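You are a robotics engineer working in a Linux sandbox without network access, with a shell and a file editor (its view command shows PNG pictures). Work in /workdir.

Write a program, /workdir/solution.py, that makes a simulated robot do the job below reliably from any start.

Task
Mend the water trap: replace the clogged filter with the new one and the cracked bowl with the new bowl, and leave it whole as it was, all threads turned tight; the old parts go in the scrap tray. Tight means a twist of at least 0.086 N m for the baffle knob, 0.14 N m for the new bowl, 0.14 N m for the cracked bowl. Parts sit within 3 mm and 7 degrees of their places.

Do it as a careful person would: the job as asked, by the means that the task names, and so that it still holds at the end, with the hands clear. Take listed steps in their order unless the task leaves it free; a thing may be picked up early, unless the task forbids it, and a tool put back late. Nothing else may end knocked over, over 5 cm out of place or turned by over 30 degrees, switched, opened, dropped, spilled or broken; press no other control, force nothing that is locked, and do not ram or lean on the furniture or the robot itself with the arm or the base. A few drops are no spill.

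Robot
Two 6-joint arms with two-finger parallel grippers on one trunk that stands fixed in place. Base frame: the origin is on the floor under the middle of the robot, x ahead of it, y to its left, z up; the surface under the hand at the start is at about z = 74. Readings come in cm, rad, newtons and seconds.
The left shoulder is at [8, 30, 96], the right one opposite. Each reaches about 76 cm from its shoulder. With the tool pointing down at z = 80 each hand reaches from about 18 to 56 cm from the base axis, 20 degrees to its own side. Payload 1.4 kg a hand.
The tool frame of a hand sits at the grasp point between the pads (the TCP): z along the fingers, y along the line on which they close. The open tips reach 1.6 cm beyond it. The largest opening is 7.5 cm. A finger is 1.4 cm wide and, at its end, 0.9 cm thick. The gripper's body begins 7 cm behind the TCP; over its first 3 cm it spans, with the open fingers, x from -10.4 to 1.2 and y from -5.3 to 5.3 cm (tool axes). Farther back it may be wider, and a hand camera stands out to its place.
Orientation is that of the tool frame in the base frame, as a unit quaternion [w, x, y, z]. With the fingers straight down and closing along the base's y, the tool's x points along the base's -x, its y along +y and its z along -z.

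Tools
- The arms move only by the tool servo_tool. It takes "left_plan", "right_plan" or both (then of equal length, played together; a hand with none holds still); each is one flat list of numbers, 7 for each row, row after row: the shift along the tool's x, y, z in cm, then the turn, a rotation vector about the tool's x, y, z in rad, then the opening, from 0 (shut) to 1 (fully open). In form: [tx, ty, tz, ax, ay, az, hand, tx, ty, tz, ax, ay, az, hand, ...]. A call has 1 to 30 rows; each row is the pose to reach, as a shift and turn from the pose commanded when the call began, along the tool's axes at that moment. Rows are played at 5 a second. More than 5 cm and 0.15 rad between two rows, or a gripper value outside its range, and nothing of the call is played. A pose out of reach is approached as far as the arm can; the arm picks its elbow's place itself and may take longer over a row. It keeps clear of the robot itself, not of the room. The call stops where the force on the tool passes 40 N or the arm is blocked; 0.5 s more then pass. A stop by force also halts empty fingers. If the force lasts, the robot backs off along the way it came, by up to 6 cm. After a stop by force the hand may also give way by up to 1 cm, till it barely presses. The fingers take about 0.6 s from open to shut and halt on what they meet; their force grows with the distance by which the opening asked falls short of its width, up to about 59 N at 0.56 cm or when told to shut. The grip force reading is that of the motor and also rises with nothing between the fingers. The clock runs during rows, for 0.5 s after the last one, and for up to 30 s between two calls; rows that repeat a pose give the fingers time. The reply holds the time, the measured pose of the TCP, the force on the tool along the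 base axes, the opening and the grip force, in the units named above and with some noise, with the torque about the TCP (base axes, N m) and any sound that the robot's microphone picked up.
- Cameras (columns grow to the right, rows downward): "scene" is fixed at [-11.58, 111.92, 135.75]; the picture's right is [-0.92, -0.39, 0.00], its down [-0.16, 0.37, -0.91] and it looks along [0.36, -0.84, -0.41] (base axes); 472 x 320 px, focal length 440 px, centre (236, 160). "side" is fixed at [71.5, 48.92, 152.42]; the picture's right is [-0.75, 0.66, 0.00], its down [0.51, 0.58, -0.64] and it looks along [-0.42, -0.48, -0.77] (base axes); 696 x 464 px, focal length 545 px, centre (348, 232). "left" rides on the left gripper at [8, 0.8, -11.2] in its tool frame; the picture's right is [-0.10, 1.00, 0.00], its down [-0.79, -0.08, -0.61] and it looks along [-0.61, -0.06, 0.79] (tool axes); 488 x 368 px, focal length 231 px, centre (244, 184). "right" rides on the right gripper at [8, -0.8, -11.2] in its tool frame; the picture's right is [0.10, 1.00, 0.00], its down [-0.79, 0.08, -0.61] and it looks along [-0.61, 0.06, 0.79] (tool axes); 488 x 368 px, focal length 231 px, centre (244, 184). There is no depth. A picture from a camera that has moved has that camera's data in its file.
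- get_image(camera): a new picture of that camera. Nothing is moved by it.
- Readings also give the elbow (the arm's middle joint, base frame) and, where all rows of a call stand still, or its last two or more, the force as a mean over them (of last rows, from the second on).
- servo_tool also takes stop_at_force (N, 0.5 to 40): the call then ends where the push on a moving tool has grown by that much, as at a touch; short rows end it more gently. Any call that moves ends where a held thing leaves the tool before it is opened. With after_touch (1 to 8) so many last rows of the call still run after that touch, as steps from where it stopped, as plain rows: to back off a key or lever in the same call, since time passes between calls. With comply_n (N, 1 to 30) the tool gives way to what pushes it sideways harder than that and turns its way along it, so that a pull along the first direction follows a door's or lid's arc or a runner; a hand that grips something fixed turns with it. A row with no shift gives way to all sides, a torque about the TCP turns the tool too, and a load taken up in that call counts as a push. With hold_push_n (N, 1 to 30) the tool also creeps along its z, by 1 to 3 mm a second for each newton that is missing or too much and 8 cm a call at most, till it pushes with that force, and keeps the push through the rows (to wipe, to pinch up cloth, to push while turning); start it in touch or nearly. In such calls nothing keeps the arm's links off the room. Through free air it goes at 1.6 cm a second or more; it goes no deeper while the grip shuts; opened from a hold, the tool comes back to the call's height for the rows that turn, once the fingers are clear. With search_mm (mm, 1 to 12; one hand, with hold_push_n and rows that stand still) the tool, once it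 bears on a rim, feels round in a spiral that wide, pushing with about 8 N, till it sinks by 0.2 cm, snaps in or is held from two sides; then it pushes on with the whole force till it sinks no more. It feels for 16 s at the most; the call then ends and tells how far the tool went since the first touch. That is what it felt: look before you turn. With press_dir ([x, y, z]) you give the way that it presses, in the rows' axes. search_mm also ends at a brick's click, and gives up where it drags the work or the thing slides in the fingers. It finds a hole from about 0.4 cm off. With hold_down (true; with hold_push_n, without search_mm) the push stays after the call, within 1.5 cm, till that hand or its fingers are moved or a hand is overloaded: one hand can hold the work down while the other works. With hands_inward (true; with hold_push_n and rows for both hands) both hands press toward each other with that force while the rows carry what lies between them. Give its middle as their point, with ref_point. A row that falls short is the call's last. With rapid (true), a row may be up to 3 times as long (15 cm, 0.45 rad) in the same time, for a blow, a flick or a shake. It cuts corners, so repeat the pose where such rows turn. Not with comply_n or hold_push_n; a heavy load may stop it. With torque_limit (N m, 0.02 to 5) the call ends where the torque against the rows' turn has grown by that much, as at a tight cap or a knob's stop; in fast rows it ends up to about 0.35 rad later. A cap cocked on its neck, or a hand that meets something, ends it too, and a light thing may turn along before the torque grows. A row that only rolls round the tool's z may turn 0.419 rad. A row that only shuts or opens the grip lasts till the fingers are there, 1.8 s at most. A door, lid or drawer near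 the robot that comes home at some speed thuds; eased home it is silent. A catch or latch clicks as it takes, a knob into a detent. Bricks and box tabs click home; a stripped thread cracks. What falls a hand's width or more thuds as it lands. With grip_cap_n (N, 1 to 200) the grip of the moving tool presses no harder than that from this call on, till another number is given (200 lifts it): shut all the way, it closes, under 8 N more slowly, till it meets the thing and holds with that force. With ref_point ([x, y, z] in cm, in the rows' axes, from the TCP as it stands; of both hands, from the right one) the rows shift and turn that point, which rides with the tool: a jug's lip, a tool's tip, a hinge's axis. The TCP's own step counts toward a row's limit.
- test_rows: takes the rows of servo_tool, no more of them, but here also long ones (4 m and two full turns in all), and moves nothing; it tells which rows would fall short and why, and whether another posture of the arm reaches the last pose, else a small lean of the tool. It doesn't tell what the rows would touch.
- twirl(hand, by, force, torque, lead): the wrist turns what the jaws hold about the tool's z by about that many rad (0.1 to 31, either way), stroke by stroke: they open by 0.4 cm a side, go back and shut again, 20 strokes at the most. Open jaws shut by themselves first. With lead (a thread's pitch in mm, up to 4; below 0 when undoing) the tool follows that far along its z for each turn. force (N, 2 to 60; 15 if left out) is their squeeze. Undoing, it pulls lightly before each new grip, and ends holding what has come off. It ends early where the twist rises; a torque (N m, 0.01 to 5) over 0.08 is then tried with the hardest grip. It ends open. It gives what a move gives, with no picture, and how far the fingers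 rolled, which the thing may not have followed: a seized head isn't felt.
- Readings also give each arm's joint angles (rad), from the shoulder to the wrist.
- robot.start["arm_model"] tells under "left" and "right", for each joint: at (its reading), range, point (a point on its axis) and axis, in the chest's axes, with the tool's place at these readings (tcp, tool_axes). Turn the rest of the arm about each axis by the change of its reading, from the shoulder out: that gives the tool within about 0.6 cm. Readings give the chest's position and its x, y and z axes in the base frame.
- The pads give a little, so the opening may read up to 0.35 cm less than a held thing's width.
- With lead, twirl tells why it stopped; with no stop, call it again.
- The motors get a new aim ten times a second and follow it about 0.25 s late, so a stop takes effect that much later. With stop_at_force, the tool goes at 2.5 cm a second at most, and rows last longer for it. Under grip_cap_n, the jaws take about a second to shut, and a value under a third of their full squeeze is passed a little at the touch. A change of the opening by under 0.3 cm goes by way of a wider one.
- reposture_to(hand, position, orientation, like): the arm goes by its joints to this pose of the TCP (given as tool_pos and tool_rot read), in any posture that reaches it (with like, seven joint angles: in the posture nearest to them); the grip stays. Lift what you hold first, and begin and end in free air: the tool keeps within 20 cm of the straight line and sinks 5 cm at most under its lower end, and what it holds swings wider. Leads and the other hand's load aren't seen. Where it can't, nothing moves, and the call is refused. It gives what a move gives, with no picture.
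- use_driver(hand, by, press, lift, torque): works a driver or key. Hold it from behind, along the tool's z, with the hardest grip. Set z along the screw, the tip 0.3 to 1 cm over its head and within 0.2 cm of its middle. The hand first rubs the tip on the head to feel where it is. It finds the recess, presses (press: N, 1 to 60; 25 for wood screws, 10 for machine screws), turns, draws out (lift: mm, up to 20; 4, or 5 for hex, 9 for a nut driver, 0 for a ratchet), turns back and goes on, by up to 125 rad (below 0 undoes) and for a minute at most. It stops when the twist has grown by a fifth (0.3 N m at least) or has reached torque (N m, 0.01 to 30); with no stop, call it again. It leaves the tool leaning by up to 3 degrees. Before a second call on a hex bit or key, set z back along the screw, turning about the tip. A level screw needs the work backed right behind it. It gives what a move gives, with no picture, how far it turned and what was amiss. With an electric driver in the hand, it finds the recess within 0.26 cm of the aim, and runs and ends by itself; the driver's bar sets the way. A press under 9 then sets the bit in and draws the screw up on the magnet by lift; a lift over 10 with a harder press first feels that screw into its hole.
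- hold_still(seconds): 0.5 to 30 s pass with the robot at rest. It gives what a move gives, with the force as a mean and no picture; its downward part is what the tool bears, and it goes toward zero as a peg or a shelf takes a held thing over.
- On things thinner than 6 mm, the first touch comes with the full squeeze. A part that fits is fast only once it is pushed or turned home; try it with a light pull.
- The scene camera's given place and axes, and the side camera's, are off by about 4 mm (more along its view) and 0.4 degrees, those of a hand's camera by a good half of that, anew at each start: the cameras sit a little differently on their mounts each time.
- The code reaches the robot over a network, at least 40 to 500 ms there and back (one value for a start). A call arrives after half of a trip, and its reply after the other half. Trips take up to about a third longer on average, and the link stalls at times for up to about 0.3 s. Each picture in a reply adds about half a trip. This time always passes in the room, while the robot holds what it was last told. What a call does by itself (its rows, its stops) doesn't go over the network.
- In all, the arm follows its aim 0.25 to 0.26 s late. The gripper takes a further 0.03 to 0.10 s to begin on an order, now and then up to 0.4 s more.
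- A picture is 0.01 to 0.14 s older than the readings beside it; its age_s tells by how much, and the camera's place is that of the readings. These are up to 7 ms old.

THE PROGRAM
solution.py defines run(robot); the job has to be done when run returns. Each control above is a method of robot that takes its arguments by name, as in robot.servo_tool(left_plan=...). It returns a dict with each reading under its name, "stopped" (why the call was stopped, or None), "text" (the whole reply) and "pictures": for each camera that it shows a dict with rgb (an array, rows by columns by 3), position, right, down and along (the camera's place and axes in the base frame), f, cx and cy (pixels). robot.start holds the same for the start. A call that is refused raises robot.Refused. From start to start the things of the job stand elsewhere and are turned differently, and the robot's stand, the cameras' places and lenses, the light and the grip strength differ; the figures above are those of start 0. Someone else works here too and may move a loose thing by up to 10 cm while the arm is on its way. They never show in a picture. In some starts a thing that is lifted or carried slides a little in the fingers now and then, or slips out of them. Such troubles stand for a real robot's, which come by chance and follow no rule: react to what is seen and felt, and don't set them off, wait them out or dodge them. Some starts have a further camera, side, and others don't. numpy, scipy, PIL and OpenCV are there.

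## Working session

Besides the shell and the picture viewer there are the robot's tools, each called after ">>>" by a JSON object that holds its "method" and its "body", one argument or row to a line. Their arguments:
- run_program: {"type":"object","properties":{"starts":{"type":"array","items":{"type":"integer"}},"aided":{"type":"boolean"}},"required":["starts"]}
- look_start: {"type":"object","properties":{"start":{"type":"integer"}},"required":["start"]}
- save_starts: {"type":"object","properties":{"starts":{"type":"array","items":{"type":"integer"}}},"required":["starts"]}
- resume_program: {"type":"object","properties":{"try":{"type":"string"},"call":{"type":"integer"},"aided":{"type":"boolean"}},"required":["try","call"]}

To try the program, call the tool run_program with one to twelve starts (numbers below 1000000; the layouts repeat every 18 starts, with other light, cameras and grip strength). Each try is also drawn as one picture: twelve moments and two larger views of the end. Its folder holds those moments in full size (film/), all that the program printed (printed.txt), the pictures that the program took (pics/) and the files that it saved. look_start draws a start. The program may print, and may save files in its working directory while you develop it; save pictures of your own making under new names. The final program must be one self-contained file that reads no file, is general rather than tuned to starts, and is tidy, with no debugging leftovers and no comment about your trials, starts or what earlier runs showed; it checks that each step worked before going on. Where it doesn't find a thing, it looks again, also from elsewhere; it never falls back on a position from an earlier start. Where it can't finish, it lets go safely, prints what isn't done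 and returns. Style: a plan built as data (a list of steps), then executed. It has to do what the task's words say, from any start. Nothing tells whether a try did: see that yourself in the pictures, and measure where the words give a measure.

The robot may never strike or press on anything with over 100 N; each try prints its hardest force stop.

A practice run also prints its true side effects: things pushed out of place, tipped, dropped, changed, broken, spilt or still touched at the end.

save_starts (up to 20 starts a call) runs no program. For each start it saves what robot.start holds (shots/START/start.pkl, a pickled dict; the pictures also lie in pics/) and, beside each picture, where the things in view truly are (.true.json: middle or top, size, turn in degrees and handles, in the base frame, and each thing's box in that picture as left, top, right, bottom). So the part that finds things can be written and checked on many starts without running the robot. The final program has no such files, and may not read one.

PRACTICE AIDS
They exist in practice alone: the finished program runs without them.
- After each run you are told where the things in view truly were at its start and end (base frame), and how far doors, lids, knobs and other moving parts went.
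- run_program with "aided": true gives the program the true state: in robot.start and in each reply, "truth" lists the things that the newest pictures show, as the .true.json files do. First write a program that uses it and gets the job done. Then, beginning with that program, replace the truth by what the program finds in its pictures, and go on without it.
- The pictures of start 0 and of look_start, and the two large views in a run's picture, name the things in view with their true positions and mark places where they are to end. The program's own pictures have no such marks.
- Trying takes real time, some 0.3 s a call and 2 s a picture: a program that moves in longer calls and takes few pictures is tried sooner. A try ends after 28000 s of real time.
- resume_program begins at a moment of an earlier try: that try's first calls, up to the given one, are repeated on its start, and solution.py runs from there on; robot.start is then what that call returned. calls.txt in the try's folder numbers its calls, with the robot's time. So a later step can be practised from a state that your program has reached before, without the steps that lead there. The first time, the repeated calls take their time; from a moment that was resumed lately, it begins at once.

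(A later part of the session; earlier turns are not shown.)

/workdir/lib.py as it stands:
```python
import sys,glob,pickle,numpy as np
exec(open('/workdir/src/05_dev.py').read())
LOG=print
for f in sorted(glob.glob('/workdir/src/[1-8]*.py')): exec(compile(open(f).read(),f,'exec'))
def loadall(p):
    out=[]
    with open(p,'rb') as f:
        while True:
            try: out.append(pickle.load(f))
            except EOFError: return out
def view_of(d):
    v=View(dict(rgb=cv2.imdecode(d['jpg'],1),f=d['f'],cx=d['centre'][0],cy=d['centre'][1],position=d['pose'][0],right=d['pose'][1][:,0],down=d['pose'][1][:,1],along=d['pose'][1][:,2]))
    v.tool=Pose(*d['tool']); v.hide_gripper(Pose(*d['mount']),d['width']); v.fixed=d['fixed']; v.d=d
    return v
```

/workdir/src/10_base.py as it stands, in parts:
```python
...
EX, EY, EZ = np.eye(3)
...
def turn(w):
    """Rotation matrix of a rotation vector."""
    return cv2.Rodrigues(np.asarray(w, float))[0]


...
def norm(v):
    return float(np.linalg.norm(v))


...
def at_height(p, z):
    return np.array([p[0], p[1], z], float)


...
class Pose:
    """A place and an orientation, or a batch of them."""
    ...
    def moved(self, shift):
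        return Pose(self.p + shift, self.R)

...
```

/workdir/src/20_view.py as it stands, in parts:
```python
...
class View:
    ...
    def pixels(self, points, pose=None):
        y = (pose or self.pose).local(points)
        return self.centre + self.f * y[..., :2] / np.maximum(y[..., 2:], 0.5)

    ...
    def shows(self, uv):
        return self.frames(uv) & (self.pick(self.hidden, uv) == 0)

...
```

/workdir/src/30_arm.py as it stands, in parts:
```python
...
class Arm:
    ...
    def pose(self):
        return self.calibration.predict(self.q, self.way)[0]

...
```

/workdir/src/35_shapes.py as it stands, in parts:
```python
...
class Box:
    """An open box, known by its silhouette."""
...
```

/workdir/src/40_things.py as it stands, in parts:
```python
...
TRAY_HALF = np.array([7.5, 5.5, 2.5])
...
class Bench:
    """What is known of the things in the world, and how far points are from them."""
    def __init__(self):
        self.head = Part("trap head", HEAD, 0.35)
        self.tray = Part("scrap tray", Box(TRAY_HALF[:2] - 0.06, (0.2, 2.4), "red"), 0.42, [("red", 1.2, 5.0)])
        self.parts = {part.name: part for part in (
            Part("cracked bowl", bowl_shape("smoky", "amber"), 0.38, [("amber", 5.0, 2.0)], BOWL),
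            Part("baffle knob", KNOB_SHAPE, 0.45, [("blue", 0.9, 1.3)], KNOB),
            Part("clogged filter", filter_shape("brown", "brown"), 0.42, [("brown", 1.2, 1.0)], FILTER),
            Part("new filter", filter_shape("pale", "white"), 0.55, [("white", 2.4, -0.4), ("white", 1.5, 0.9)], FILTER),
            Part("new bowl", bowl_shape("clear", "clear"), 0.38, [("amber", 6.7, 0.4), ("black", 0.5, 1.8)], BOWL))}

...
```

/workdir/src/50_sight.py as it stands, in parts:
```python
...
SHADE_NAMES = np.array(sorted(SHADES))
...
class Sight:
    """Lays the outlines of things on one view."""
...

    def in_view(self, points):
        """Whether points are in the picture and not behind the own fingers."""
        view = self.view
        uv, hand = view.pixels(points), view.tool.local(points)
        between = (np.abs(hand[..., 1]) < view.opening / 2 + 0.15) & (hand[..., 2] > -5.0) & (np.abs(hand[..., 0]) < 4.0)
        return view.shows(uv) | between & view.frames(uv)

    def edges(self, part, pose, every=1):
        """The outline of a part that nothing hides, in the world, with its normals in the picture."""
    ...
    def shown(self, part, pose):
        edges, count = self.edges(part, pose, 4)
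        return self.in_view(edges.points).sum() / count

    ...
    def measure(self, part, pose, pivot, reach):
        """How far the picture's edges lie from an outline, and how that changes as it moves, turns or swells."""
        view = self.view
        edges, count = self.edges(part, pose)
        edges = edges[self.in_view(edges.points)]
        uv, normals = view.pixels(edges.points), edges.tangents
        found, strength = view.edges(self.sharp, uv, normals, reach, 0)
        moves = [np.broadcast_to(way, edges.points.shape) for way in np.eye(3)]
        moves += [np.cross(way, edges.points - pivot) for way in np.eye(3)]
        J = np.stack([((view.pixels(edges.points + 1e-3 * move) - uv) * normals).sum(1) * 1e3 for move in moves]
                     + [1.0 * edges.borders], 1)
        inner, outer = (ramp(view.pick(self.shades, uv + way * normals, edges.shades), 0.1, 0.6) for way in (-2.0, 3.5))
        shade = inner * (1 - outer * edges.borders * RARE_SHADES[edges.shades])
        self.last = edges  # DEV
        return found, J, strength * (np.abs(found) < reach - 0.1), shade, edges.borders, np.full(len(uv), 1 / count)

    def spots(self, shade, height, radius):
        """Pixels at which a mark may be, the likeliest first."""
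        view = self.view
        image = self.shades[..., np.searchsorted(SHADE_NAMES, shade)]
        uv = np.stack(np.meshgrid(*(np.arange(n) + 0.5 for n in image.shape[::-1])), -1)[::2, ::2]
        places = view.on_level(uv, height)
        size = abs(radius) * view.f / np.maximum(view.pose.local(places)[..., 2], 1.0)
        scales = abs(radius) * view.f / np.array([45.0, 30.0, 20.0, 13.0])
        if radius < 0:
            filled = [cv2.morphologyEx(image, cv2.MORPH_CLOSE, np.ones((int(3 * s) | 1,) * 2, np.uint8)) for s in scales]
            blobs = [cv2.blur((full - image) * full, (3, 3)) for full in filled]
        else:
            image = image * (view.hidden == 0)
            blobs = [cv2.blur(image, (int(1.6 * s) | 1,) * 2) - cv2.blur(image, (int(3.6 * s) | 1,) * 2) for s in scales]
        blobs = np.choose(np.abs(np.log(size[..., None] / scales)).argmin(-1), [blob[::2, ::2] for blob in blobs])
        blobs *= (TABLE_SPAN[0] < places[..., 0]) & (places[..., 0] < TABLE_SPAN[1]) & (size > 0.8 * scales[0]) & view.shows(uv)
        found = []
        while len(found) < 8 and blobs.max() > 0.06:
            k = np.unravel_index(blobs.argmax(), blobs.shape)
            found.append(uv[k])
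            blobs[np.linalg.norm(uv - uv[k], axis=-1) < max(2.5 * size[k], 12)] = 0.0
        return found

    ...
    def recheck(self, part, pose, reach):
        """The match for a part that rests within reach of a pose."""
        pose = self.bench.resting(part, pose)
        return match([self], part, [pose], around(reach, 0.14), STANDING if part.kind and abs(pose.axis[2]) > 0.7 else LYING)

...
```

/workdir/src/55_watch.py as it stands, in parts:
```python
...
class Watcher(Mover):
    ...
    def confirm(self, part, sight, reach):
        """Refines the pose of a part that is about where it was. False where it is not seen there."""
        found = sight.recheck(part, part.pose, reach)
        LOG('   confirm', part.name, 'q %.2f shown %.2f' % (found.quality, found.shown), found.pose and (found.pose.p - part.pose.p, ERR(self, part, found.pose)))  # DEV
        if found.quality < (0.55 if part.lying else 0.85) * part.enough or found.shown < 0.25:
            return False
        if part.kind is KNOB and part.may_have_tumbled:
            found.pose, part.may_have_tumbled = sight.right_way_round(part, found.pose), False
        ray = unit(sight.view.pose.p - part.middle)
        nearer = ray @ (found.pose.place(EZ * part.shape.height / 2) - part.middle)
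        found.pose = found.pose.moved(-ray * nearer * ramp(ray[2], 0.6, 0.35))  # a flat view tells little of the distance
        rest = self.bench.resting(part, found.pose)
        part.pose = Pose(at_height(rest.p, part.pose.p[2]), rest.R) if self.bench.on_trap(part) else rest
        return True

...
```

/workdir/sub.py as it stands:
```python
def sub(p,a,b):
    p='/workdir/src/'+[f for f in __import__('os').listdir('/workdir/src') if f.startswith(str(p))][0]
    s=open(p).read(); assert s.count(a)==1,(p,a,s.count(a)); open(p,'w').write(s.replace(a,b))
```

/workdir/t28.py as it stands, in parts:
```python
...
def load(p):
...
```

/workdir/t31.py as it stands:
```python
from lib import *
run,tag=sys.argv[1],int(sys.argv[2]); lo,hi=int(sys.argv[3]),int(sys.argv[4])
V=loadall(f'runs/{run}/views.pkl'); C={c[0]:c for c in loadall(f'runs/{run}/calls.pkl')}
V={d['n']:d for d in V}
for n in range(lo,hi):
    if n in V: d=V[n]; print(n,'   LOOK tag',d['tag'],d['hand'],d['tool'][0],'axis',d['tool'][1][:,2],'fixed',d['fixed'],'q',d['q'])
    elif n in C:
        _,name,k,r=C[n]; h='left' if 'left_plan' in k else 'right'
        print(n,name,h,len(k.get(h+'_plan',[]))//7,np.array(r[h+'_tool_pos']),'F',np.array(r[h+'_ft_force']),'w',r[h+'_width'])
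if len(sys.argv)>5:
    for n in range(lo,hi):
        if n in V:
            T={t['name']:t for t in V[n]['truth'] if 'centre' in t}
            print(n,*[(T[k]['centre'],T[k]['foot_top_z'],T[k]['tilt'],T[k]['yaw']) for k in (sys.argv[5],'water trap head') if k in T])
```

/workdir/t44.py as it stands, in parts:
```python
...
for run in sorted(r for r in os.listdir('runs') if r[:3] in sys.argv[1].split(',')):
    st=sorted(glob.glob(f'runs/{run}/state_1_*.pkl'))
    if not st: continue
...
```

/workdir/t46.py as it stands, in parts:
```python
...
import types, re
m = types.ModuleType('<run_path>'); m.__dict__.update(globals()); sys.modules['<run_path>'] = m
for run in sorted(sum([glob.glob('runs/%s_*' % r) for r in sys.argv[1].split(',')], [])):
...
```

View /workdir/runs/042_start206/film.png

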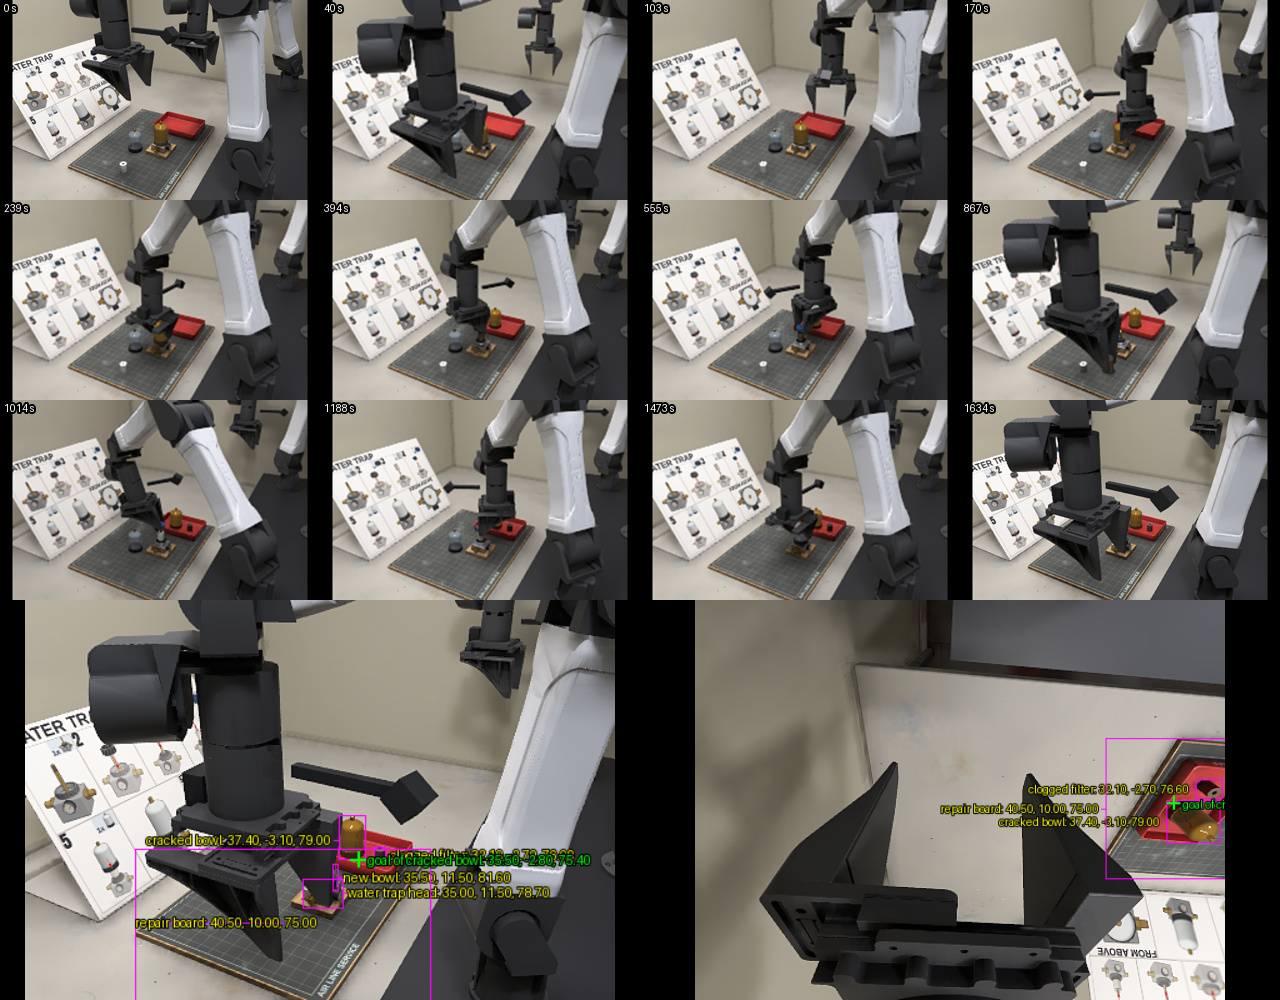

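```bash
cd /workdir && cat > t48.py <<'E'
from lib import *
for run in sorted(sum([glob.glob('runs/%s*' % r) for r in sys.argv[1].split(',')], [])):
    last = {}; out = []
    with open(run + '/views.pkl', 'rb') as f:
        while True:
            try: d = pickle.load(f)
            except Exception: break
            for t in d['truth'] or []:
                if 'centre' not in t: continue
                c = np.array(t['centre']); name = t['name']
                busy = {'cracked bowl': (1, 2), 'baffle knob': (3, 4, 8, 9), 'clogged filter': (5,), 'new filter': (7,), 'new bowl': (10, 11), 'water trap head': (1,3), 'swirl vane': (3,)}.get(name, ())
                if name in last and norm(c - last[name][0]) > 0.25 and d['tag'] not in busy and last[name][2] not in busy:
                    out.append('%s n%d-%d step %s %s' % (name, last[name][1], d['n'], d['tag'], c - last[name][0]))
                last[name] = (c, d['n'], d['tag'])
    print(run[5:], out)
E
python3 t48.py 042,041_start205,041_start208,041_start209,041_start21,038; python3 t31.py 042_start206 5 180 290 | cut -c1-170 | head -90
```

```text
038_start107 []
038_start110 []
038_start128 []
038_start146 []
041_start205 []
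041_start208 []
041_start209 ['cracked bowl n205-207 step 6 [0.6 0.2 0. ]']
041_start210 []
041_start211 []
041_start212 []
041_start213 []
042_start202 []
042_start203 []
042_start204 []
042_start206 ['cracked bowl n302-307 step 5 [-0.4  0.1  0. ]', 'scrap tray n302-307 step 5 [-0.4  0.1  0. ]']
042_start207 []
042_start213 ['cracked bowl n207-209 step 6 [0.3 0.  0. ]']
042_start222 []
180 servo_tool left 3 [35.71 11.27 83.72] F [ 1.  -0.4 -0.2] w 4.39
181    LOOK tag 3 left [-5.09  1.52  8.79] axis [ 0.01  0.01 -1.  ] fixed True q [0.47 0.38 1.96 0.78 1.63 1.81]
182 servo_tool left 30 [35.38 11.27 84.12] F [ 3.3 -2.4 -0.1] w 4.39
183 servo_tool left 8 [35.72 11.21 84.21] F [ 2.9 -3.8 -0.3] w 4.39
184 servo_tool left 3 [35.71 11.23 84.21] F [ 2.  -2.8  0.3] w 2.54
185 servo_tool left 30 [35.8  11.33 83.84] F [ 3.6 -2.9  0.2] w 2.49
186 servo_tool left 8 [35.78 11.23 83.83] F [ 3.9 -2.4 -1.6] w 2.49
187    LOOK tag 3 left [-5.01  1.48  8.87] axis [ 0.01  0.01 -1.  ] fixed True q [0.48 0.36 1.99 0.78 1.63 1.98]
188 servo_tool left 4 [35.78 11.22 84.33] F [ 0.3  0.8 -3.2] w 2.49
189    LOOK tag 3 left [-5.01  1.46  9.34] axis [ 0.01  0.01 -1.  ] fixed True q [0.48 0.35 1.98 0.8  1.63 1.98]
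190 servo_tool left 7 [35.78 11.34 87.79] F [-0.3 -0.6 -2.6] w 2.46
191    LOOK tag 3 left [-5.05  1.48 12.79] axis [ 0.01  0.01 -1.  ] fixed True q [0.48 0.29 1.91 0.93 1.63 1.98]
192 servo_tool left 16 [33.76 21.77 80.51] F [-0.2 -1.2  0.9] w 2.46
193    LOOK tag 4 left [-7.05 11.58  5.76] axis [ 0.  0. -1.] fixed True q [0.17 0.26 2.28 0.58 1.62 1.76]
194 servo_tool left 7 [33.67 21.87 76.45] F [-1.  -1.3  2.2] w 2.46
195 servo_tool left 1 [33.69 21.86 76.48] F [-1.5  0.   0.3] w 2.46
196 servo_tool left 3 [33.7  21.87 76.48] F [ 0.2 -0.2  0.9] w 4.17
197 servo_tool left 7 [33.57 21.92 80.43] F [-0.3 -0.2 -2.6] w 4.17
198    LOOK tag 4 left [-7.23 11.7   5.6 ] axis [ 0.  0. -1.] fixed True q [0.17 0.26 2.29 0.58 1.62 1.76]
199 servo_tool left 30 [35.44 11.07 85.87] F [-3.7  2.7 -1.5] w 4.03
200 servo_tool left 1 [35.44 11.03 85.9 ] F [-3.4  2.4 -1.2] w 4.03
201    LOOK tag 5 left [-5.01  1.57 10.84] axis [ 0. -0. -1.] fixed True q [0.58 0.53 1.65 0.95 1.61 0.08]
202 servo_tool left 4 [35.42 11.3  84.66] F [0.1 0.4 1.1] w 4.03
203    LOOK tag 5 left [-5.11  1.83  9.63] axis [ 0.  0. -1.] fixed True q [0.58 0.54 1.68 0.91 1.62 0.08]
204 servo_tool left 6 [35.31 11.06 81.37] F [0.9 1.  1.4] w 4.03
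205 servo_tool left 1 [35.39 11.2  81.38] F [ 1.   0.3 -0.3] w 4.03
206    LOOK tag 5 left [-5.17  1.73  6.34] axis [ 0. -0. -1.] fixed True q [0.58 0.6  1.73 0.8  1.61 0.08]
207 servo_tool left 3 [35.4  11.19 81.39] F [ 0.2 -1.1  0.6] w 1.84
208    LOOK tag 5 left [-5.18  1.71  6.34] axis [ 0. -0. -1.] fixed True q [0.58 0.6  1.73 0.8  1.61 0.08]
209 servo_tool left 8 [35.33 11.36 85.89] F [ 0.8  0.5 -2.5] w 1.84
210    LOOK tag 5 left [-5.25  1.75 10.75] axis [ 0. -0. -1.] fixed True q [0.58 0.52 1.66 0.94 1.61 0.07]
211 servo_tool left 30 [33.86 -2.35 84.15] F [-2.4  3.8 -0.4] w 1.8
212 servo_tool left 4 [33.49 -2.29 82.52] F [-1.9  4.5  0.5] w 1.8
213    LOOK tag 5 left [ -6.81 -11.61   6.95] axis [-0.01 -0.   -1.  ] fixed True q [ 0.97  0.63  1.63  0.85  1.6  -1.88]
214 servo_tool left 14 [35.8  -3.78 89.94] F [-4.3  4.7 -1.5] w 1.8
215    LOOK tag 5 left [ -4.67 -13.49  14.35] axis [ 0. -0. -1.] fixed True q [ 0.96  0.7   1.22  1.21  1.61 -1.62]
216 servo_tool left 30 [34.18 -2.11 89.49] F [-5.1  5.3 -1.5] w 1.8
217 servo_tool left 10 [36.21 -3.75 89.5 ] F [-5.7  4.8 -0.5] w 1.8
218    LOOK tag 5 left [ -4.42 -13.33  14.4 ] axis [ 0.01  0.01 -1.  ] fixed True q [0.77 0.81 1.03 1.29 1.62 1.19]
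219 servo_tool left 11 [39.27  1.4  90.04] F [-6.4  3.9 -1.7] w 1.8
220    LOOK tag 5 left [-1.26 -8.22 15.01] axis [ 0. -0. -1.] fixed True q [0.66 0.83 0.97 1.33 1.61 0.68]
221 servo_tool left 14 [39.29  7.67 90.04] F [ 3.3 -3.4  0.5] w 1.8
222    LOOK tag 5 left [-1.24 -1.95 14.79] axis [-0.01 -0.   -1.  ] fixed True q [ 0.63  0.69  1.22  1.22  1.61 -0.24]
223 servo_tool left 17 [30.75  7.06 92.9 ] F [ 4.7 -2.3  0.4] w 1.8
224    LOOK tag 5 left [-9.96 -2.51 17.84] axis [ 0.01  0.01 -1.  ] fixed True q [0.67 0.35 1.62 1.16 1.63 0.9 ]
225 servo_tool left 14 [42.48 13.65 90.78] F [-5.9  1.5 -0.9] w 1.8
226    LOOK tag 5 left [ 1.85  3.82 15.93] axis [ 0. -0. -1.] fixed True q [0.36 0.62 1.3  1.21 1.61 0.87]
227 servo_tool left 17 [41.56 27.95 92.  ] F [ 5.1 -1.   1. ] w 1.8
228    LOOK tag 5 left [ 1.02 17.92 16.85] axis [-0.  0. -1.] fixed True q [ 0.14  0.48  1.48  1.17  1.63 -0.44]
229 servo_tool left 16 [28.48 27.3  94.89] F [ 3.4 -1.1  1. ] w 1.8
230    LOOK tag 5 left [-12.15  17.12  19.93] axis [-0.  0. -1.] fixed True q [ 0.12 -0.01  1.96  1.18  1.63  0.24]
231 servo_tool left 16 [27.73 20.21 91.64] F [3.2 1.1 1.4] w 1.8
232    LOOK tag 5 left [-13.1   10.17  16.8 ] axis [ 0. -0. -1.] fixed True q [ 0.28 -0.11  2.18  1.06  1.62  1.51]
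233 servo_tool left 30 [26.26 12.5  92.11] F [-2.   2.7 -1.7] w 1.8
234 servo_tool left 5 [26.51 11.64 91.99] F [-2.3  3.5 -1.8] w 1.8
235    LOOK tag 5 left [-13.97   2.07  16.78] axis [-0. -0. -1.] fixed True q [ 0.83  0.16  1.9   1.06  1.61 -0.54]
236 servo_tool left 25 [21.13 42.58 98.09] F [3.  0.9 0.9] w 1.8
237 servo_tool right 30 [39.55 -2.02 90.31] F [-6.6 -5.5 -1.3] w 7.49
238    LOOK tag 5 right [ -0.78 -12.17  15.18] axis [ 0.    0.01 -1.  ] fixed True q [0.63 0.85 0.92 1.37 1.54 0.59]
239 servo_tool right 14 [39.61 -7.87 89.99] F [5.8 4.4 0.9] w 7.49
240    LOOK tag 5 right [ -1.11 -17.85  14.9 ] axis [-0. -0. -1.] fixed True q [ 0.61  0.71  1.17  1.26  1.55 -0.34]
241 servo_tool right 17 [30.51 -7.01 93.09] F [3.7 2.2 0.5] w 7.49
242    LOOK tag 5 right [ -9.91 -17.18  17.95] axis [-0. -0. -1.] fixed True q [0.65 0.37 1.58 1.19 1.55 0.81]
243 servo_tool right 14 [ 42.3  -13.69  91.25] F [-6.4 -1.8 -1.8] w 7.49
244    LOOK tag 5 right [  1.89 -23.68  16.12] axis [ 0.  0. -1.] fixed True q [0.33 0.63 1.26 1.25 1.54 0.78]
245 servo_tool right 17 [ 41.57 -27.97  92.04] F [4.7 0.3 0.9] w 7.49
246    LOOK tag 5 right [  0.87 -37.95  17.05] axis [-0. -0. -1.] fixed False q [ 0.11  0.49  1.44  1.21  1.55 -0.53]
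247 servo_tool right 16 [ 28.55 -26.7   95.14] F [2.6 0.1 1. ] w 7.49
248    LOOK tag 5 right [-12.   -36.86  20.16] axis [-0.  0. -1.] fixed True q [0.09 0.   1.93 1.21 1.54 0.16]
249 servo_tool right 16 [ 27.22 -19.84  92.14] F [ 3.1 -0.2  0.2] w 7.49
250    LOOK tag 5 right [-13.16 -30.16  17.08] axis [ 0. -0. -1.] fixed True q [ 0.25 -0.1   2.16  1.09  1.55  1.41]
251 servo_tool right 30 [ 26.07 -12.81  92.06] F [-2.1 -2.9 -0.5] w 7.49
252 servo_tool right 5 [ 26.45 -11.65  91.97] F [-2.2 -3.3 -1.4] w 7.49
253    LOOK tag 5 right [-14.01 -21.94  17.04] axis [-0.  0. -1.] fixed True q [ 0.8   0.17  1.88  1.1   1.54 -0.64]
254 servo_tool right 25 [ 21.61 -41.76  98.04] F [ 1.8 -1.8  0.9] w 7.49
255 servo_tool left 30 [ 39.29  14.62 101.8 ] F [-3.4  2.3 -2.2] w 1.8
256 servo_tool left 16 [33.2  -2.07 82.46] F [-2.5  4.4  0.8] w 1.8
257    LOOK tag 5 left [ -7.12 -11.4    6.93] axis [-0.01 -0.   -1.  ] fixed True q [ 0.98  0.62  1.65  0.85  1.6  -1.87]
258 servo_tool left 12 [35.6  -3.57 90.02] F [-4.4  4.9 -1.2] w 1.8
259    LOOK tag 5 left [ -4.85 -13.28  14.44] axis [ 0. -0. -1.] fixed True q [ 0.96  0.68  1.24  1.2   1.61 -1.62]
260 servo_tool left 30 [34.89 -2.35 89.51] F [-5.8  5.5 -1.8] w 1.8
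261 servo_tool left 7 [35.94 -3.67 89.53] F [-4.8  3.7 -0.5] w 1.8
262    LOOK tag 5 left [ -4.67 -13.24  14.41] axis [ 0.01  0.   -1.  ] fixed True q [0.79 0.84 0.97 1.31 1.62 0.95]
263 servo_tool left 9 [39.59  1.29 90.2 ] F [ 4.5 -3.3  0.3] w 1.8
264    LOOK tag 5 left [-1.   -8.33 15.09] axis [ 0.02 -0.01 -1.  ] fixed True q [0.66 0.82 0.97 1.31 1.61 0.68]
265 servo_tool left 14 [39.3   7.54 89.91] F [ 4.3 -4.4  0.7] w 1.8
266    LOOK tag 5 left [-1.23 -2.08 14.68] axis [-0. -0. -1.] fixed True q [ 0.63  0.69  1.22  1.21  1.61 -0.24]
267 servo_tool left 17 [30.79  6.92 92.72] F [ 4.7 -2.4  1.5] w 1.8
268    LOOK tag 5 left [-9.93 -2.62 17.67] axis [ 0.  0. -1.] fixed True q [0.67 0.35 1.62 1.16 1.62 0.9 ]
269 servo_tool left 14 [42.48 13.78 90.82] F [-5.6  2.2 -1.7] w 1.8
```

```bash
cd /workdir && cat t41.py; python3 t41.py 042_start206 'scrap tray' 213 215 218 257 302 307
```

```text
from lib import *
# full views with the true part's outline: run name n...
run,name=sys.argv[1],sys.argv[2]; ns=[int(a) for a in sys.argv[3:]]
V={}
with open(f'runs/{run}/views.pkl','rb') as f:
    while True:
        try: d=pickle.load(f)
        except EOFError: break
        if d['n'] in ns: V[d['n']]=d
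tiles=[]
for n in ns:
    d=V[n]; v=view_of(d); im=np.clip(255*(v.rgb[...,::-1]/255.)**0.8,0,255).astype(np.uint8).copy()
    T={t['name']:t for t in d['truth'] or [] if 'centre' in t}
    if name in T:
        uv=v.pixels((np.array(T[name]['centre'])-d['true_board'])[None])[0]; cv2.drawMarker(im,(int(uv[0]),int(uv[1])),(0,0,255),0,8,1)
    cv2.putText(im,str(n),(2,14),0,0.5,(0,255,255),1); tiles.append(cv2.resize(im,None,fx=1.4,fy=1.4,interpolation=cv2.INTER_CUBIC))
while len(tiles)%2: tiles.append(np.zeros_like(tiles[0]))
cv2.imwrite('view/full.png',np.vstack([np.hstack(tiles[i:i+2]) for i in range(0,len(tiles),2)]))
```

View /workdir/view/full.png

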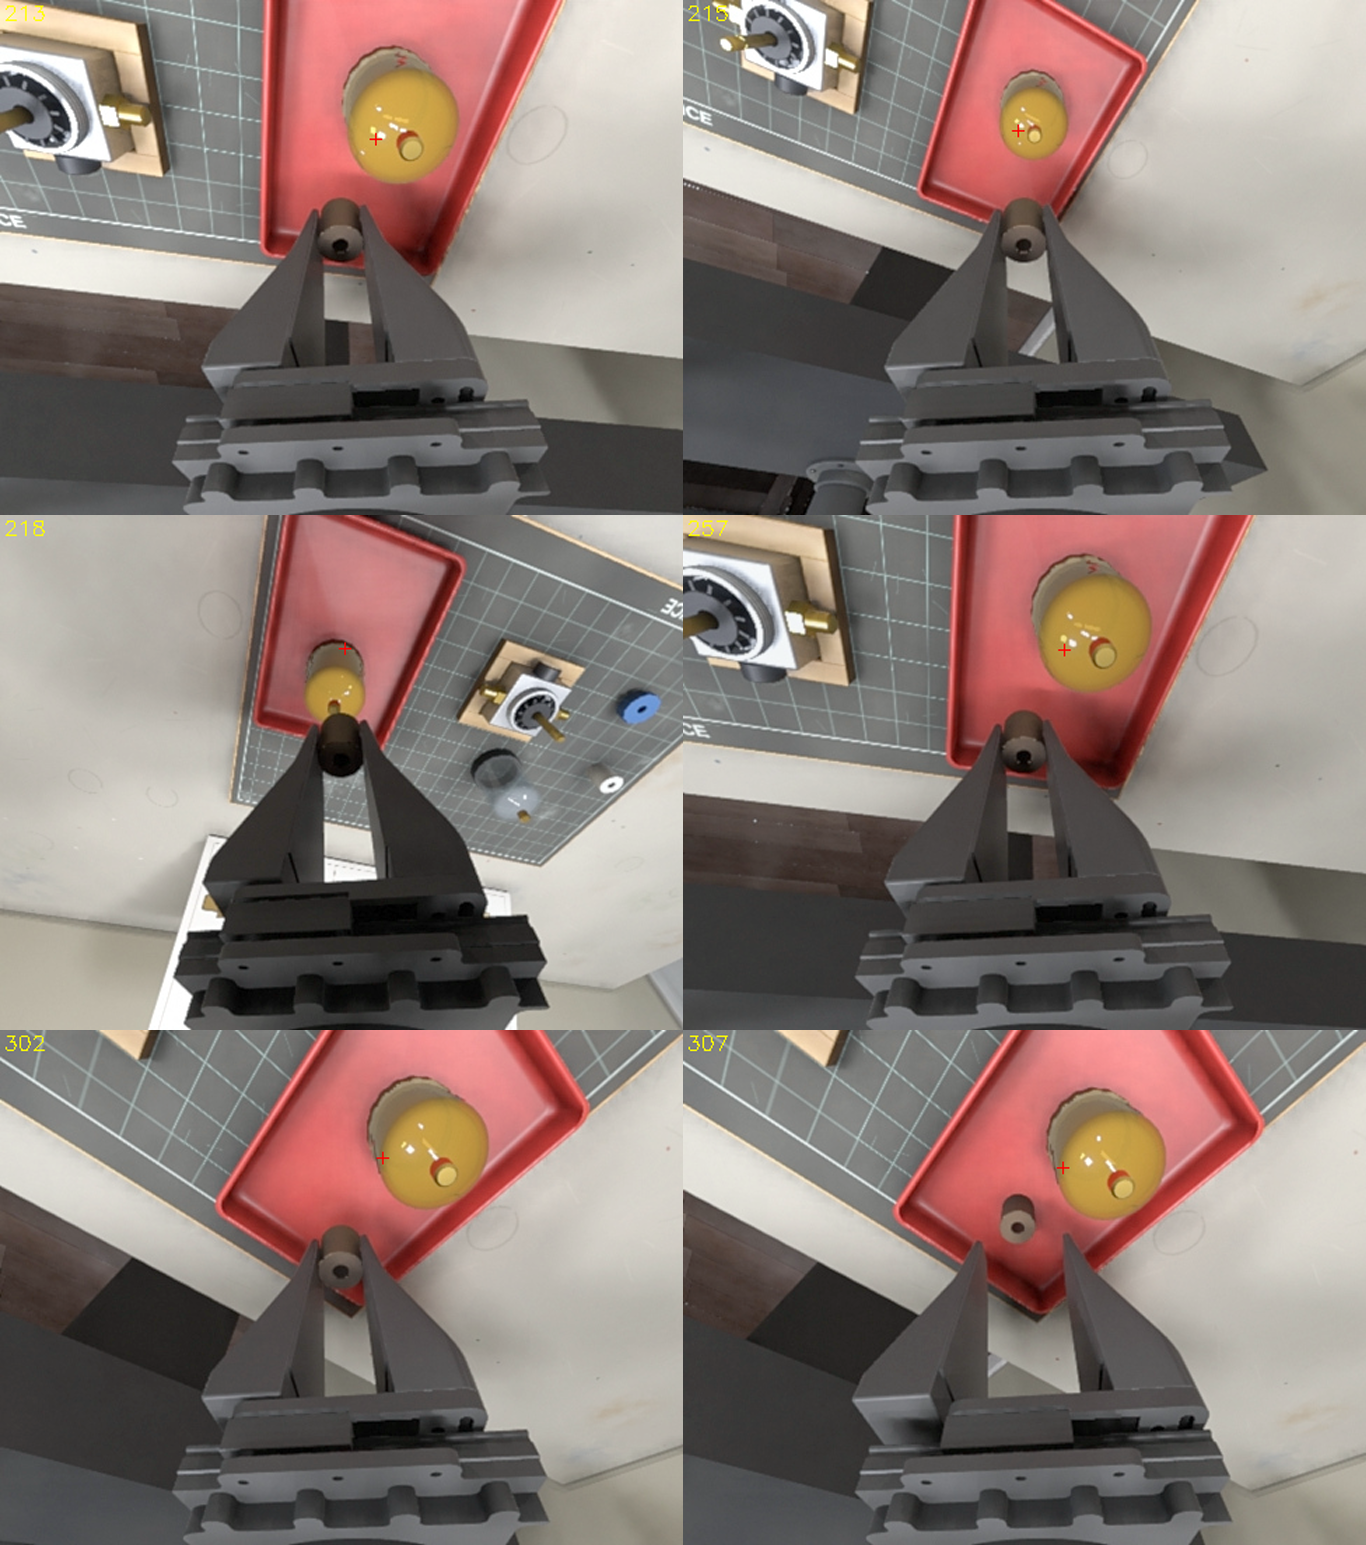

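```bash
cd /workdir && cat > t49.py <<'E'
from lib import *
import types
m = types.ModuleType('<run_path>'); m.__dict__.update(globals()); sys.modules['<run_path>'] = m
run = sys.argv[1]; ns = [int(a) for a in sys.argv[2:]]
st = sorted(glob.glob('runs/%s/state_*.pkl' % run), key=lambda p: int(p.split('_')[-1][:-4]))
V = {}
with open(f'runs/{run}/views.pkl','rb') as f:
    while True:
        try: d=pickle.load(f)
        except EOFError: break
        if d['n'] in ns: V[d['n']]=d
tiles = []
for n in ns:
    job = pickle.load(open([p for p in st if int(p.split('_')[-1][:-4]) <= n][-1], 'rb'))[0]
    d = V[n]; v = view_of(d); arm = [a for a in job.arms if a.name == d['hand']][0]
    job.bench.tray.shape = Bench().tray.shape
    s = Sight(v, np.median(arm.mat_colours, 0), job.bench); tray = job.bench.tray
    T = {t['name']: t for t in d['truth']}
    true = Pose(at_height(np.array(T['scrap tray']['centre']) - d['true_board'], 0.0), tray.pose.R)
    f = s.recheck(tray, tray.pose, 0.7); hit, shade = s.fit
    print(n, 'q %.2f shown %.2f' % (f.quality, f.shown), f.pose.p - true.p, 'hit %.2f shade %.2f' % (hit.mean(), shade.mean()))
    red = s.shades[..., list(SHADE_NAMES).index('red')]
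    for base in (v.rgb[..., ::-1], np.repeat(red[..., None], 3, -1) * 200):
        im = cv2.resize(base.astype(np.uint8), None, fx=1.4, fy=1.4, interpolation=cv2.INTER_CUBIC)
        for p, h, sh in zip(v.pixels(s.last.points), hit, shade): cv2.circle(im, tuple(int(a) for a in p * 1.4), 1, (255 * (1 - float(sh)), 255 * float(h), 255 * (1 - float(h))), -1)
        tiles.append(im[:330])
cv2.imwrite('view/full.png', np.vstack([np.hstack(tiles[i:i+2]) for i in range(0, len(tiles), 2)]))
E
python3 t49.py 042_start206 213 215 218
```

```text
213 q 0.35 shown 0.60 [-0.37 -0.06 -0.25] hit 0.91 shade 0.38
215 q 0.46 shown 0.78 [ 0.06 -0.09 -0.18] hit 0.65 shade 0.71
218 q 0.78 shown 0.81 [-0.11 -0.08 -0.22] hit 0.97 shade 0.81
```

View /workdir/view/full.png

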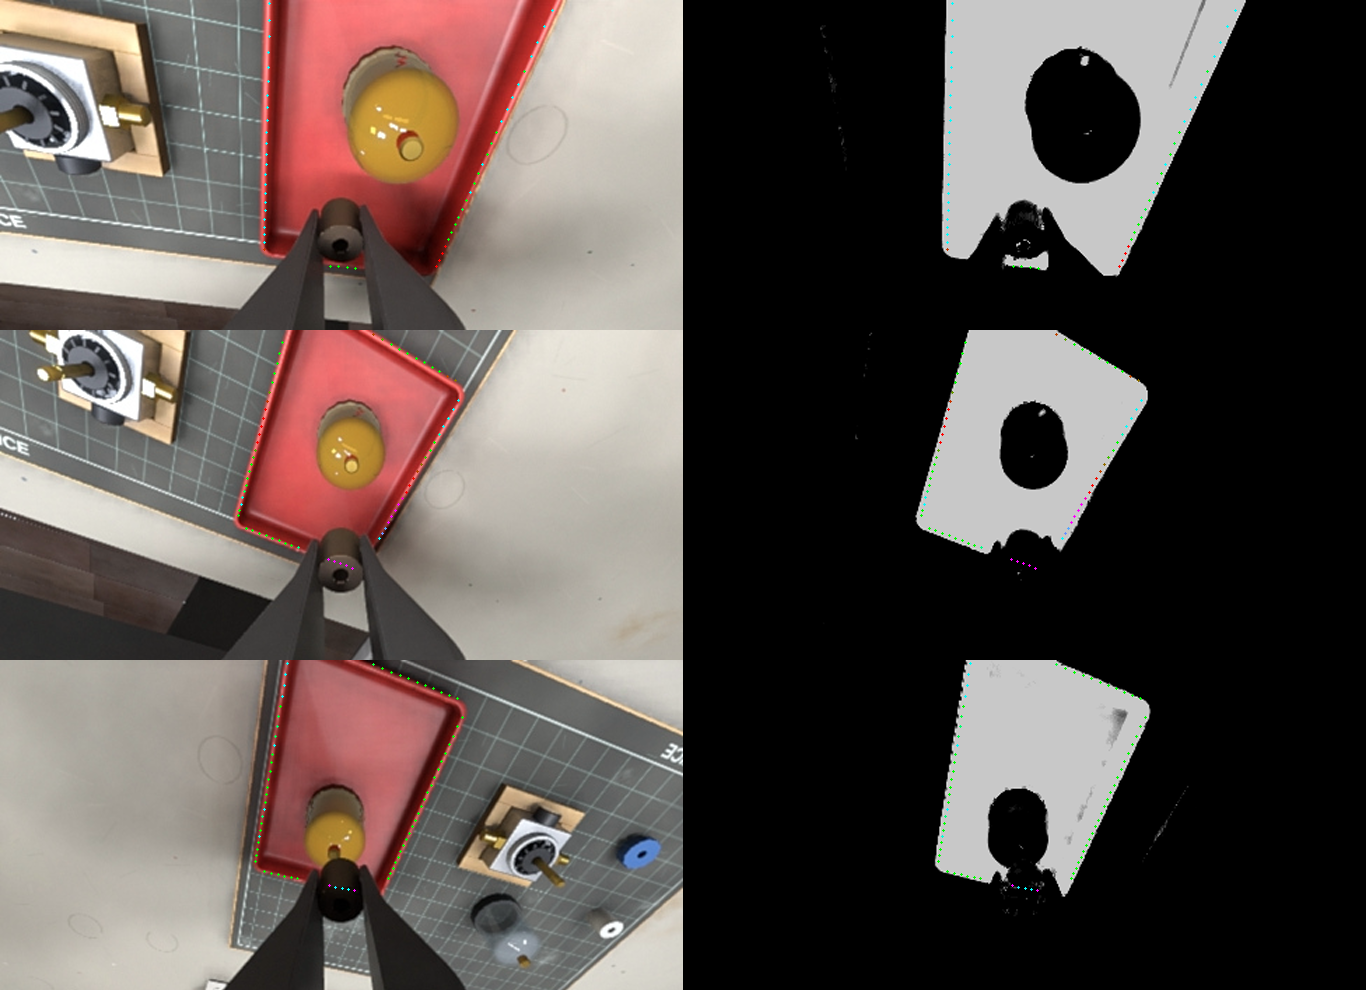

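```bash
cd /workdir && cat > t50.py <<'E'
from lib import *
import types
m = types.ModuleType('<run_path>'); m.__dict__.update(globals()); sys.modules['<run_path>'] = m
rows = {True: [], False: []}
for run in sorted(glob.glob('runs/042_*')):
    job = pickle.load(open(sorted(glob.glob(run + '/state_1_*.pkl'))[0], 'rb'))[0]
    tray = job.bench.tray; tray.shape = Bench().tray.shape
    with open(run + '/views.pkl','rb') as f:
        k = 0
        while True:
            try: d=pickle.load(f)
            except EOFError: break
            T = {t['name']: t for t in d['truth'] or [] if 'centre' in t}
            k += 1
            if 'scrap tray' not in T or not d['fixed'] or d['n'] < 37 or k % 3: continue
            v = view_of(d); arm = [a for a in job.arms if a.name == d['hand']][0]
            s = Sight(v, np.median(arm.mat_colours, 0), job.bench)
            true = Pose(at_height(np.array(T['scrap tray']['centre']) - d['true_board'], 0.0), turn(EZ * np.radians(T['scrap tray']['yaw'] + 90)))
            e, c = s.edges(tray, true); e = e[v.shows(v.pixels(e.points))]
            if len(e.points) < 30: continue
            red = s.shades[..., list(SHADE_NAMES).index('red')]; uv = v.pixels(e.points)
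            found, strength = v.edges(red, uv, e.tangents, 7.0, -1)
            out = -e.inward @ true.R.T
            J = np.stack([((v.pixels(e.points + 1e-3 * w) - uv) * e.tangents).sum(1) * 1e3 for w in (out * (np.abs(e.inward[:, :1]) > 0.5), out * (np.abs(e.inward[:, 1:2]) > 0.5), EZ)] + [np.ones(len(uv))], 1)
            for top in (True, False):
                g = (strength > 0.3) & (np.abs(found) < 6.8) & ((e.points[:, 2] > 1) == top)
                rows[top].append(np.c_[J, found][g])
for top in rows:
    A = np.vstack(rows[top]); 
    for cols in ([0,1,2,3], [0,1,2]):
        fit = least_squares(lambda x: A[:, cols] @ x - A[:, 4], np.zeros(len(cols)), loss='cauchy', f_scale=0.7)
        print('top' if top else 'foot', len(A), np.round(fit.x, 3), 'median |res| %.2f' % np.median(np.abs(fit.fun)), 'before %.2f' % np.median(np.abs(A[:, 4])))
E
python3 t50.py
```

```text
top 4552 [ 0.14  0.11 -0.    0.12] median |res| 0.29 before 1.27
top 4552 [0.15 0.12 0.01] median |res| 0.29 before 1.27
foot 3328 [ 0.03 -0.03  0.24  0.67] median |res| 0.35 before 0.75
foot 3328 [0.08 0.01 0.19] median |res| 0.38 before 0.75
```

```bash
cd /workdir && cat > t51.py <<'E'
from lib import *
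import types
m = types.ModuleType('<run_path>'); m.__dict__.update(globals()); sys.modules['<run_path>'] = m
R = []
for run in sorted(glob.glob('runs/042_*') + glob.glob('runs/038_*')):
    job = pickle.load(open(sorted(glob.glob(run + '/state_1_*.pkl'))[0], 'rb'))[0]
    tray = job.bench.tray; tray.shape = Bench().tray.shape
    with open(run + '/views.pkl','rb') as f:
        k = 0
        while True:
            try: d=pickle.load(f)
            except EOFError: break
            T = {t['name']: t for t in d['truth'] or [] if 'centre' in t}
            k += 1
            if 'scrap tray' not in T or d['n'] < 37 or k % 3: continue
            v = view_of(d); arm = [a for a in job.arms if a.name == d['hand']][0]
            s = Sight(v, np.median(arm.mat_colours, 0), job.bench)
            true = Pose(at_height(np.array(T['scrap tray']['centre']) - d['true_board'], 0.0), turn(EZ * np.radians(T['scrap tray']['yaw'] + 90)))
            if s.shown(tray, true) < 0.3: continue
            f1 = s.recheck(tray, true.moved(np.array([0.2, -0.15, 0])), 0.7)
            f2 = s.recheck(tray, true.moved(np.array([2.5, -2.0, 0])), 0.7); f3 = s.recheck(tray, true.moved(true.R[:, 0] * 3), 0.7)
            R.append((f1.quality, f1.shown, norm((f1.pose.p - true.p)[:2]) if f1.pose else 9, f2.quality, f3.quality))
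R = np.array(R); print(len(R))
for name, c in zip(('quality', 'shown', 'err', 'q off both', 'q off along'), R.T): print(name, np.percentile(c, [0, 2, 10, 50, 90, 98, 100]))
E
python3 t51.py; python3 - <<'E'
from sub import sub
sub(40, 'Box(TRAY_HALF[:2] - 0.06, (0.2, 2.4), "red")', 'Box(TRAY_HALF[:2] + 0.06, (0.55, 2.4), "red")')
sub(50, '''        found, strength = view.edges(self.sharp, uv, normals, reach, 0)
        moves''', '''        image, rising = (self.layer(part.shape.shade), -1) if part is self.bench.tray else (self.sharp, 0)
        found, strength = view.edges(image, uv, normals, reach, rising)
        moves''')
sub(50, '''        image = self.shades[..., np.searchsorted(SHADE_NAMES, shade)]
        uv =''', '''        image = self.layer(shade)
        uv =''')
sub(50, '''    def in_view(self, points):''', '''    def layer(self, shade):
        return self.shades[..., np.searchsorted(SHADE_NAMES, shade)]

    def in_view(self, points):''')
E
python3 t51.py
```

```text
260
quality [0.31 0.4  0.61 0.87 0.99 1.   1.  ]
shown [0.27 0.3  0.32 0.58 0.84 0.99 1.  ]
err [0.02 0.04 0.08 0.14 0.29 0.48 0.98]
q off both [0.   0.   0.   0.   0.02 0.04 0.25]
q off along [0.   0.03 0.19 0.36 0.53 0.93 1.  ]
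276
quality [0.27 0.58 0.72 0.97 1.   1.   1.  ]
shown [0.25 0.27 0.32 0.51 0.81 0.98 1.  ]
err [0.   0.01 0.03 0.08 0.15 0.21 0.79]
q off both [0.   0.   0.   0.   0.   0.04 0.14]
q off along [0.   0.03 0.13 0.29 0.45 0.81 1.  ]
```

```bash
cd /workdir && for r in 042_start213 041_start209; do grep -A12 '^===== 5' runs/$r/log.txt | grep choose | cut -c1-150; grep -B8 -A5 '^===== 6' runs/$r/log.txt | grep -v '^fix\|None None' | cut -c1-150; done; python3 t31.py 042_start213 5 200 209 | cut -c1-150; python3 t41.py 042_start213 'cracked bowl' 202 207; grep -h '^travel' runs/042*/log.txt runs/041_start2{05,08,09,10,11,12}/log.txt | awk '{print $(NF-2), ($NF<0?"short":"ok")}' | sort | uniq -c;  grep -h '^travel' runs/042*/log.txt runs/041_start2{05,08,09,10,11,12}/log.txt | grep -v 'short 0.00\|short -0.00' | cut -c1-100
```

```text
choose clogged filter 6.66 ('right', array([-5.09,  1.39,  6.45]), array([ 0.,  0., -1.]), 2.2, 0.0)
travel right [ -7.12 -11.58   7.24] yaw 1.6 lift 2 short 0.00
   in hand clogged filter q 0.79 of 0.77 shift 0.04 err E[-0.07 -0.04 -0.  ] t1 w 1.77
   confirm scrap tray q 0.78 shown 0.81 (array([ 0.24,  0.02, -0.05]), 'E[ 0.13 -0.09 -0.05] t0')
   confirm clogged filter q 0.77 shown 1.00 (array([ 0.03,  0.12, -0.02]), 'E[ 0.05  0.01 -0.02] t0')
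===== 6 measure the bare stud
SAVED 6 at call 207 t=567 cpu 66
travel right [-4.99  1.5  10.9 ] yaw 1.5 lift 1 short 0.00
travel right [-4.99  1.5  10.9 ] yaw -1.3 lift 2 short 0.00
choose clogged filter 6.08 ('left', array([-5.13,  1.63,  6.45]), array([ 0.,  0., -1.]), 2.2, 0.0)
   in hand clogged filter q 0.84 of 0.71 shift 0.06 err E[-0.03  0.07 -0.01] t0 w 1.76
   confirm scrap tray q 0.44 shown 0.75 (array([-0.4 , -0.21, -0.02]), 'E[-0.27 -0.2  -0.03] t0')
   confirm clogged filter q 0.72 shown 1.00 (array([ 0.04, -0.16, -0.02]), 'E[ 0.08 -0.11 -0.02] t0')
===== 6 measure the bare stud
SAVED 6 at call 205 t=541 cpu 62
travel left [-5.    1.47 10.9 ] yaw -1.3 lift 1 short 0.00
travel left [-5.    1.47 10.9 ] yaw 0.9 lift 1 short 0.00
200    LOOK tag 5 right [-5.06  1.29 10.94] axis [-0.  0. -1.] fixed True q [ 0.72  0.44  1.75  0.93  1.54 -0.13]
201 servo_tool right 18 [ 28.56 -21.21  82.29] F [0.6 0.7 1.7] w 1.77
202    LOOK tag 5 right [ -7.01 -11.61   7.34] axis [ 0. -0. -1.] fixed True q [ 0.52  0.15  2.33  0.66  1.54 -1.12]
203 servo_tool right 8 [ 28.29 -20.92  77.8 ] F [-0.1 -0.7  1.9] w 1.77
204 servo_tool right 1 [ 28.35 -20.99  77.81] F [ 0.  -0.1  0.2] w 1.77
205 servo_tool right 3 [ 28.35 -20.97  77.82] F [-0.6 -0.1  0. ] w 3.48
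206 servo_tool right 7 [ 28.41 -21.16  82.23] F [-1.   1.3 -2.8] w 3.48
207    LOOK tag 5 right [ -7.13 -11.58   7.2 ] axis [-0.  0. -1.] fixed True q [ 0.51  0.15  2.33  0.66  1.54 -1.12]
208 servo_tool right 15 [30.5  -8.11 86.08] F [-1.4 -3.7 -0.5] w 7.51
    650 1 ok
    131 2 ok
     13 3 ok
      3 4 ok
      1 5 ok
```

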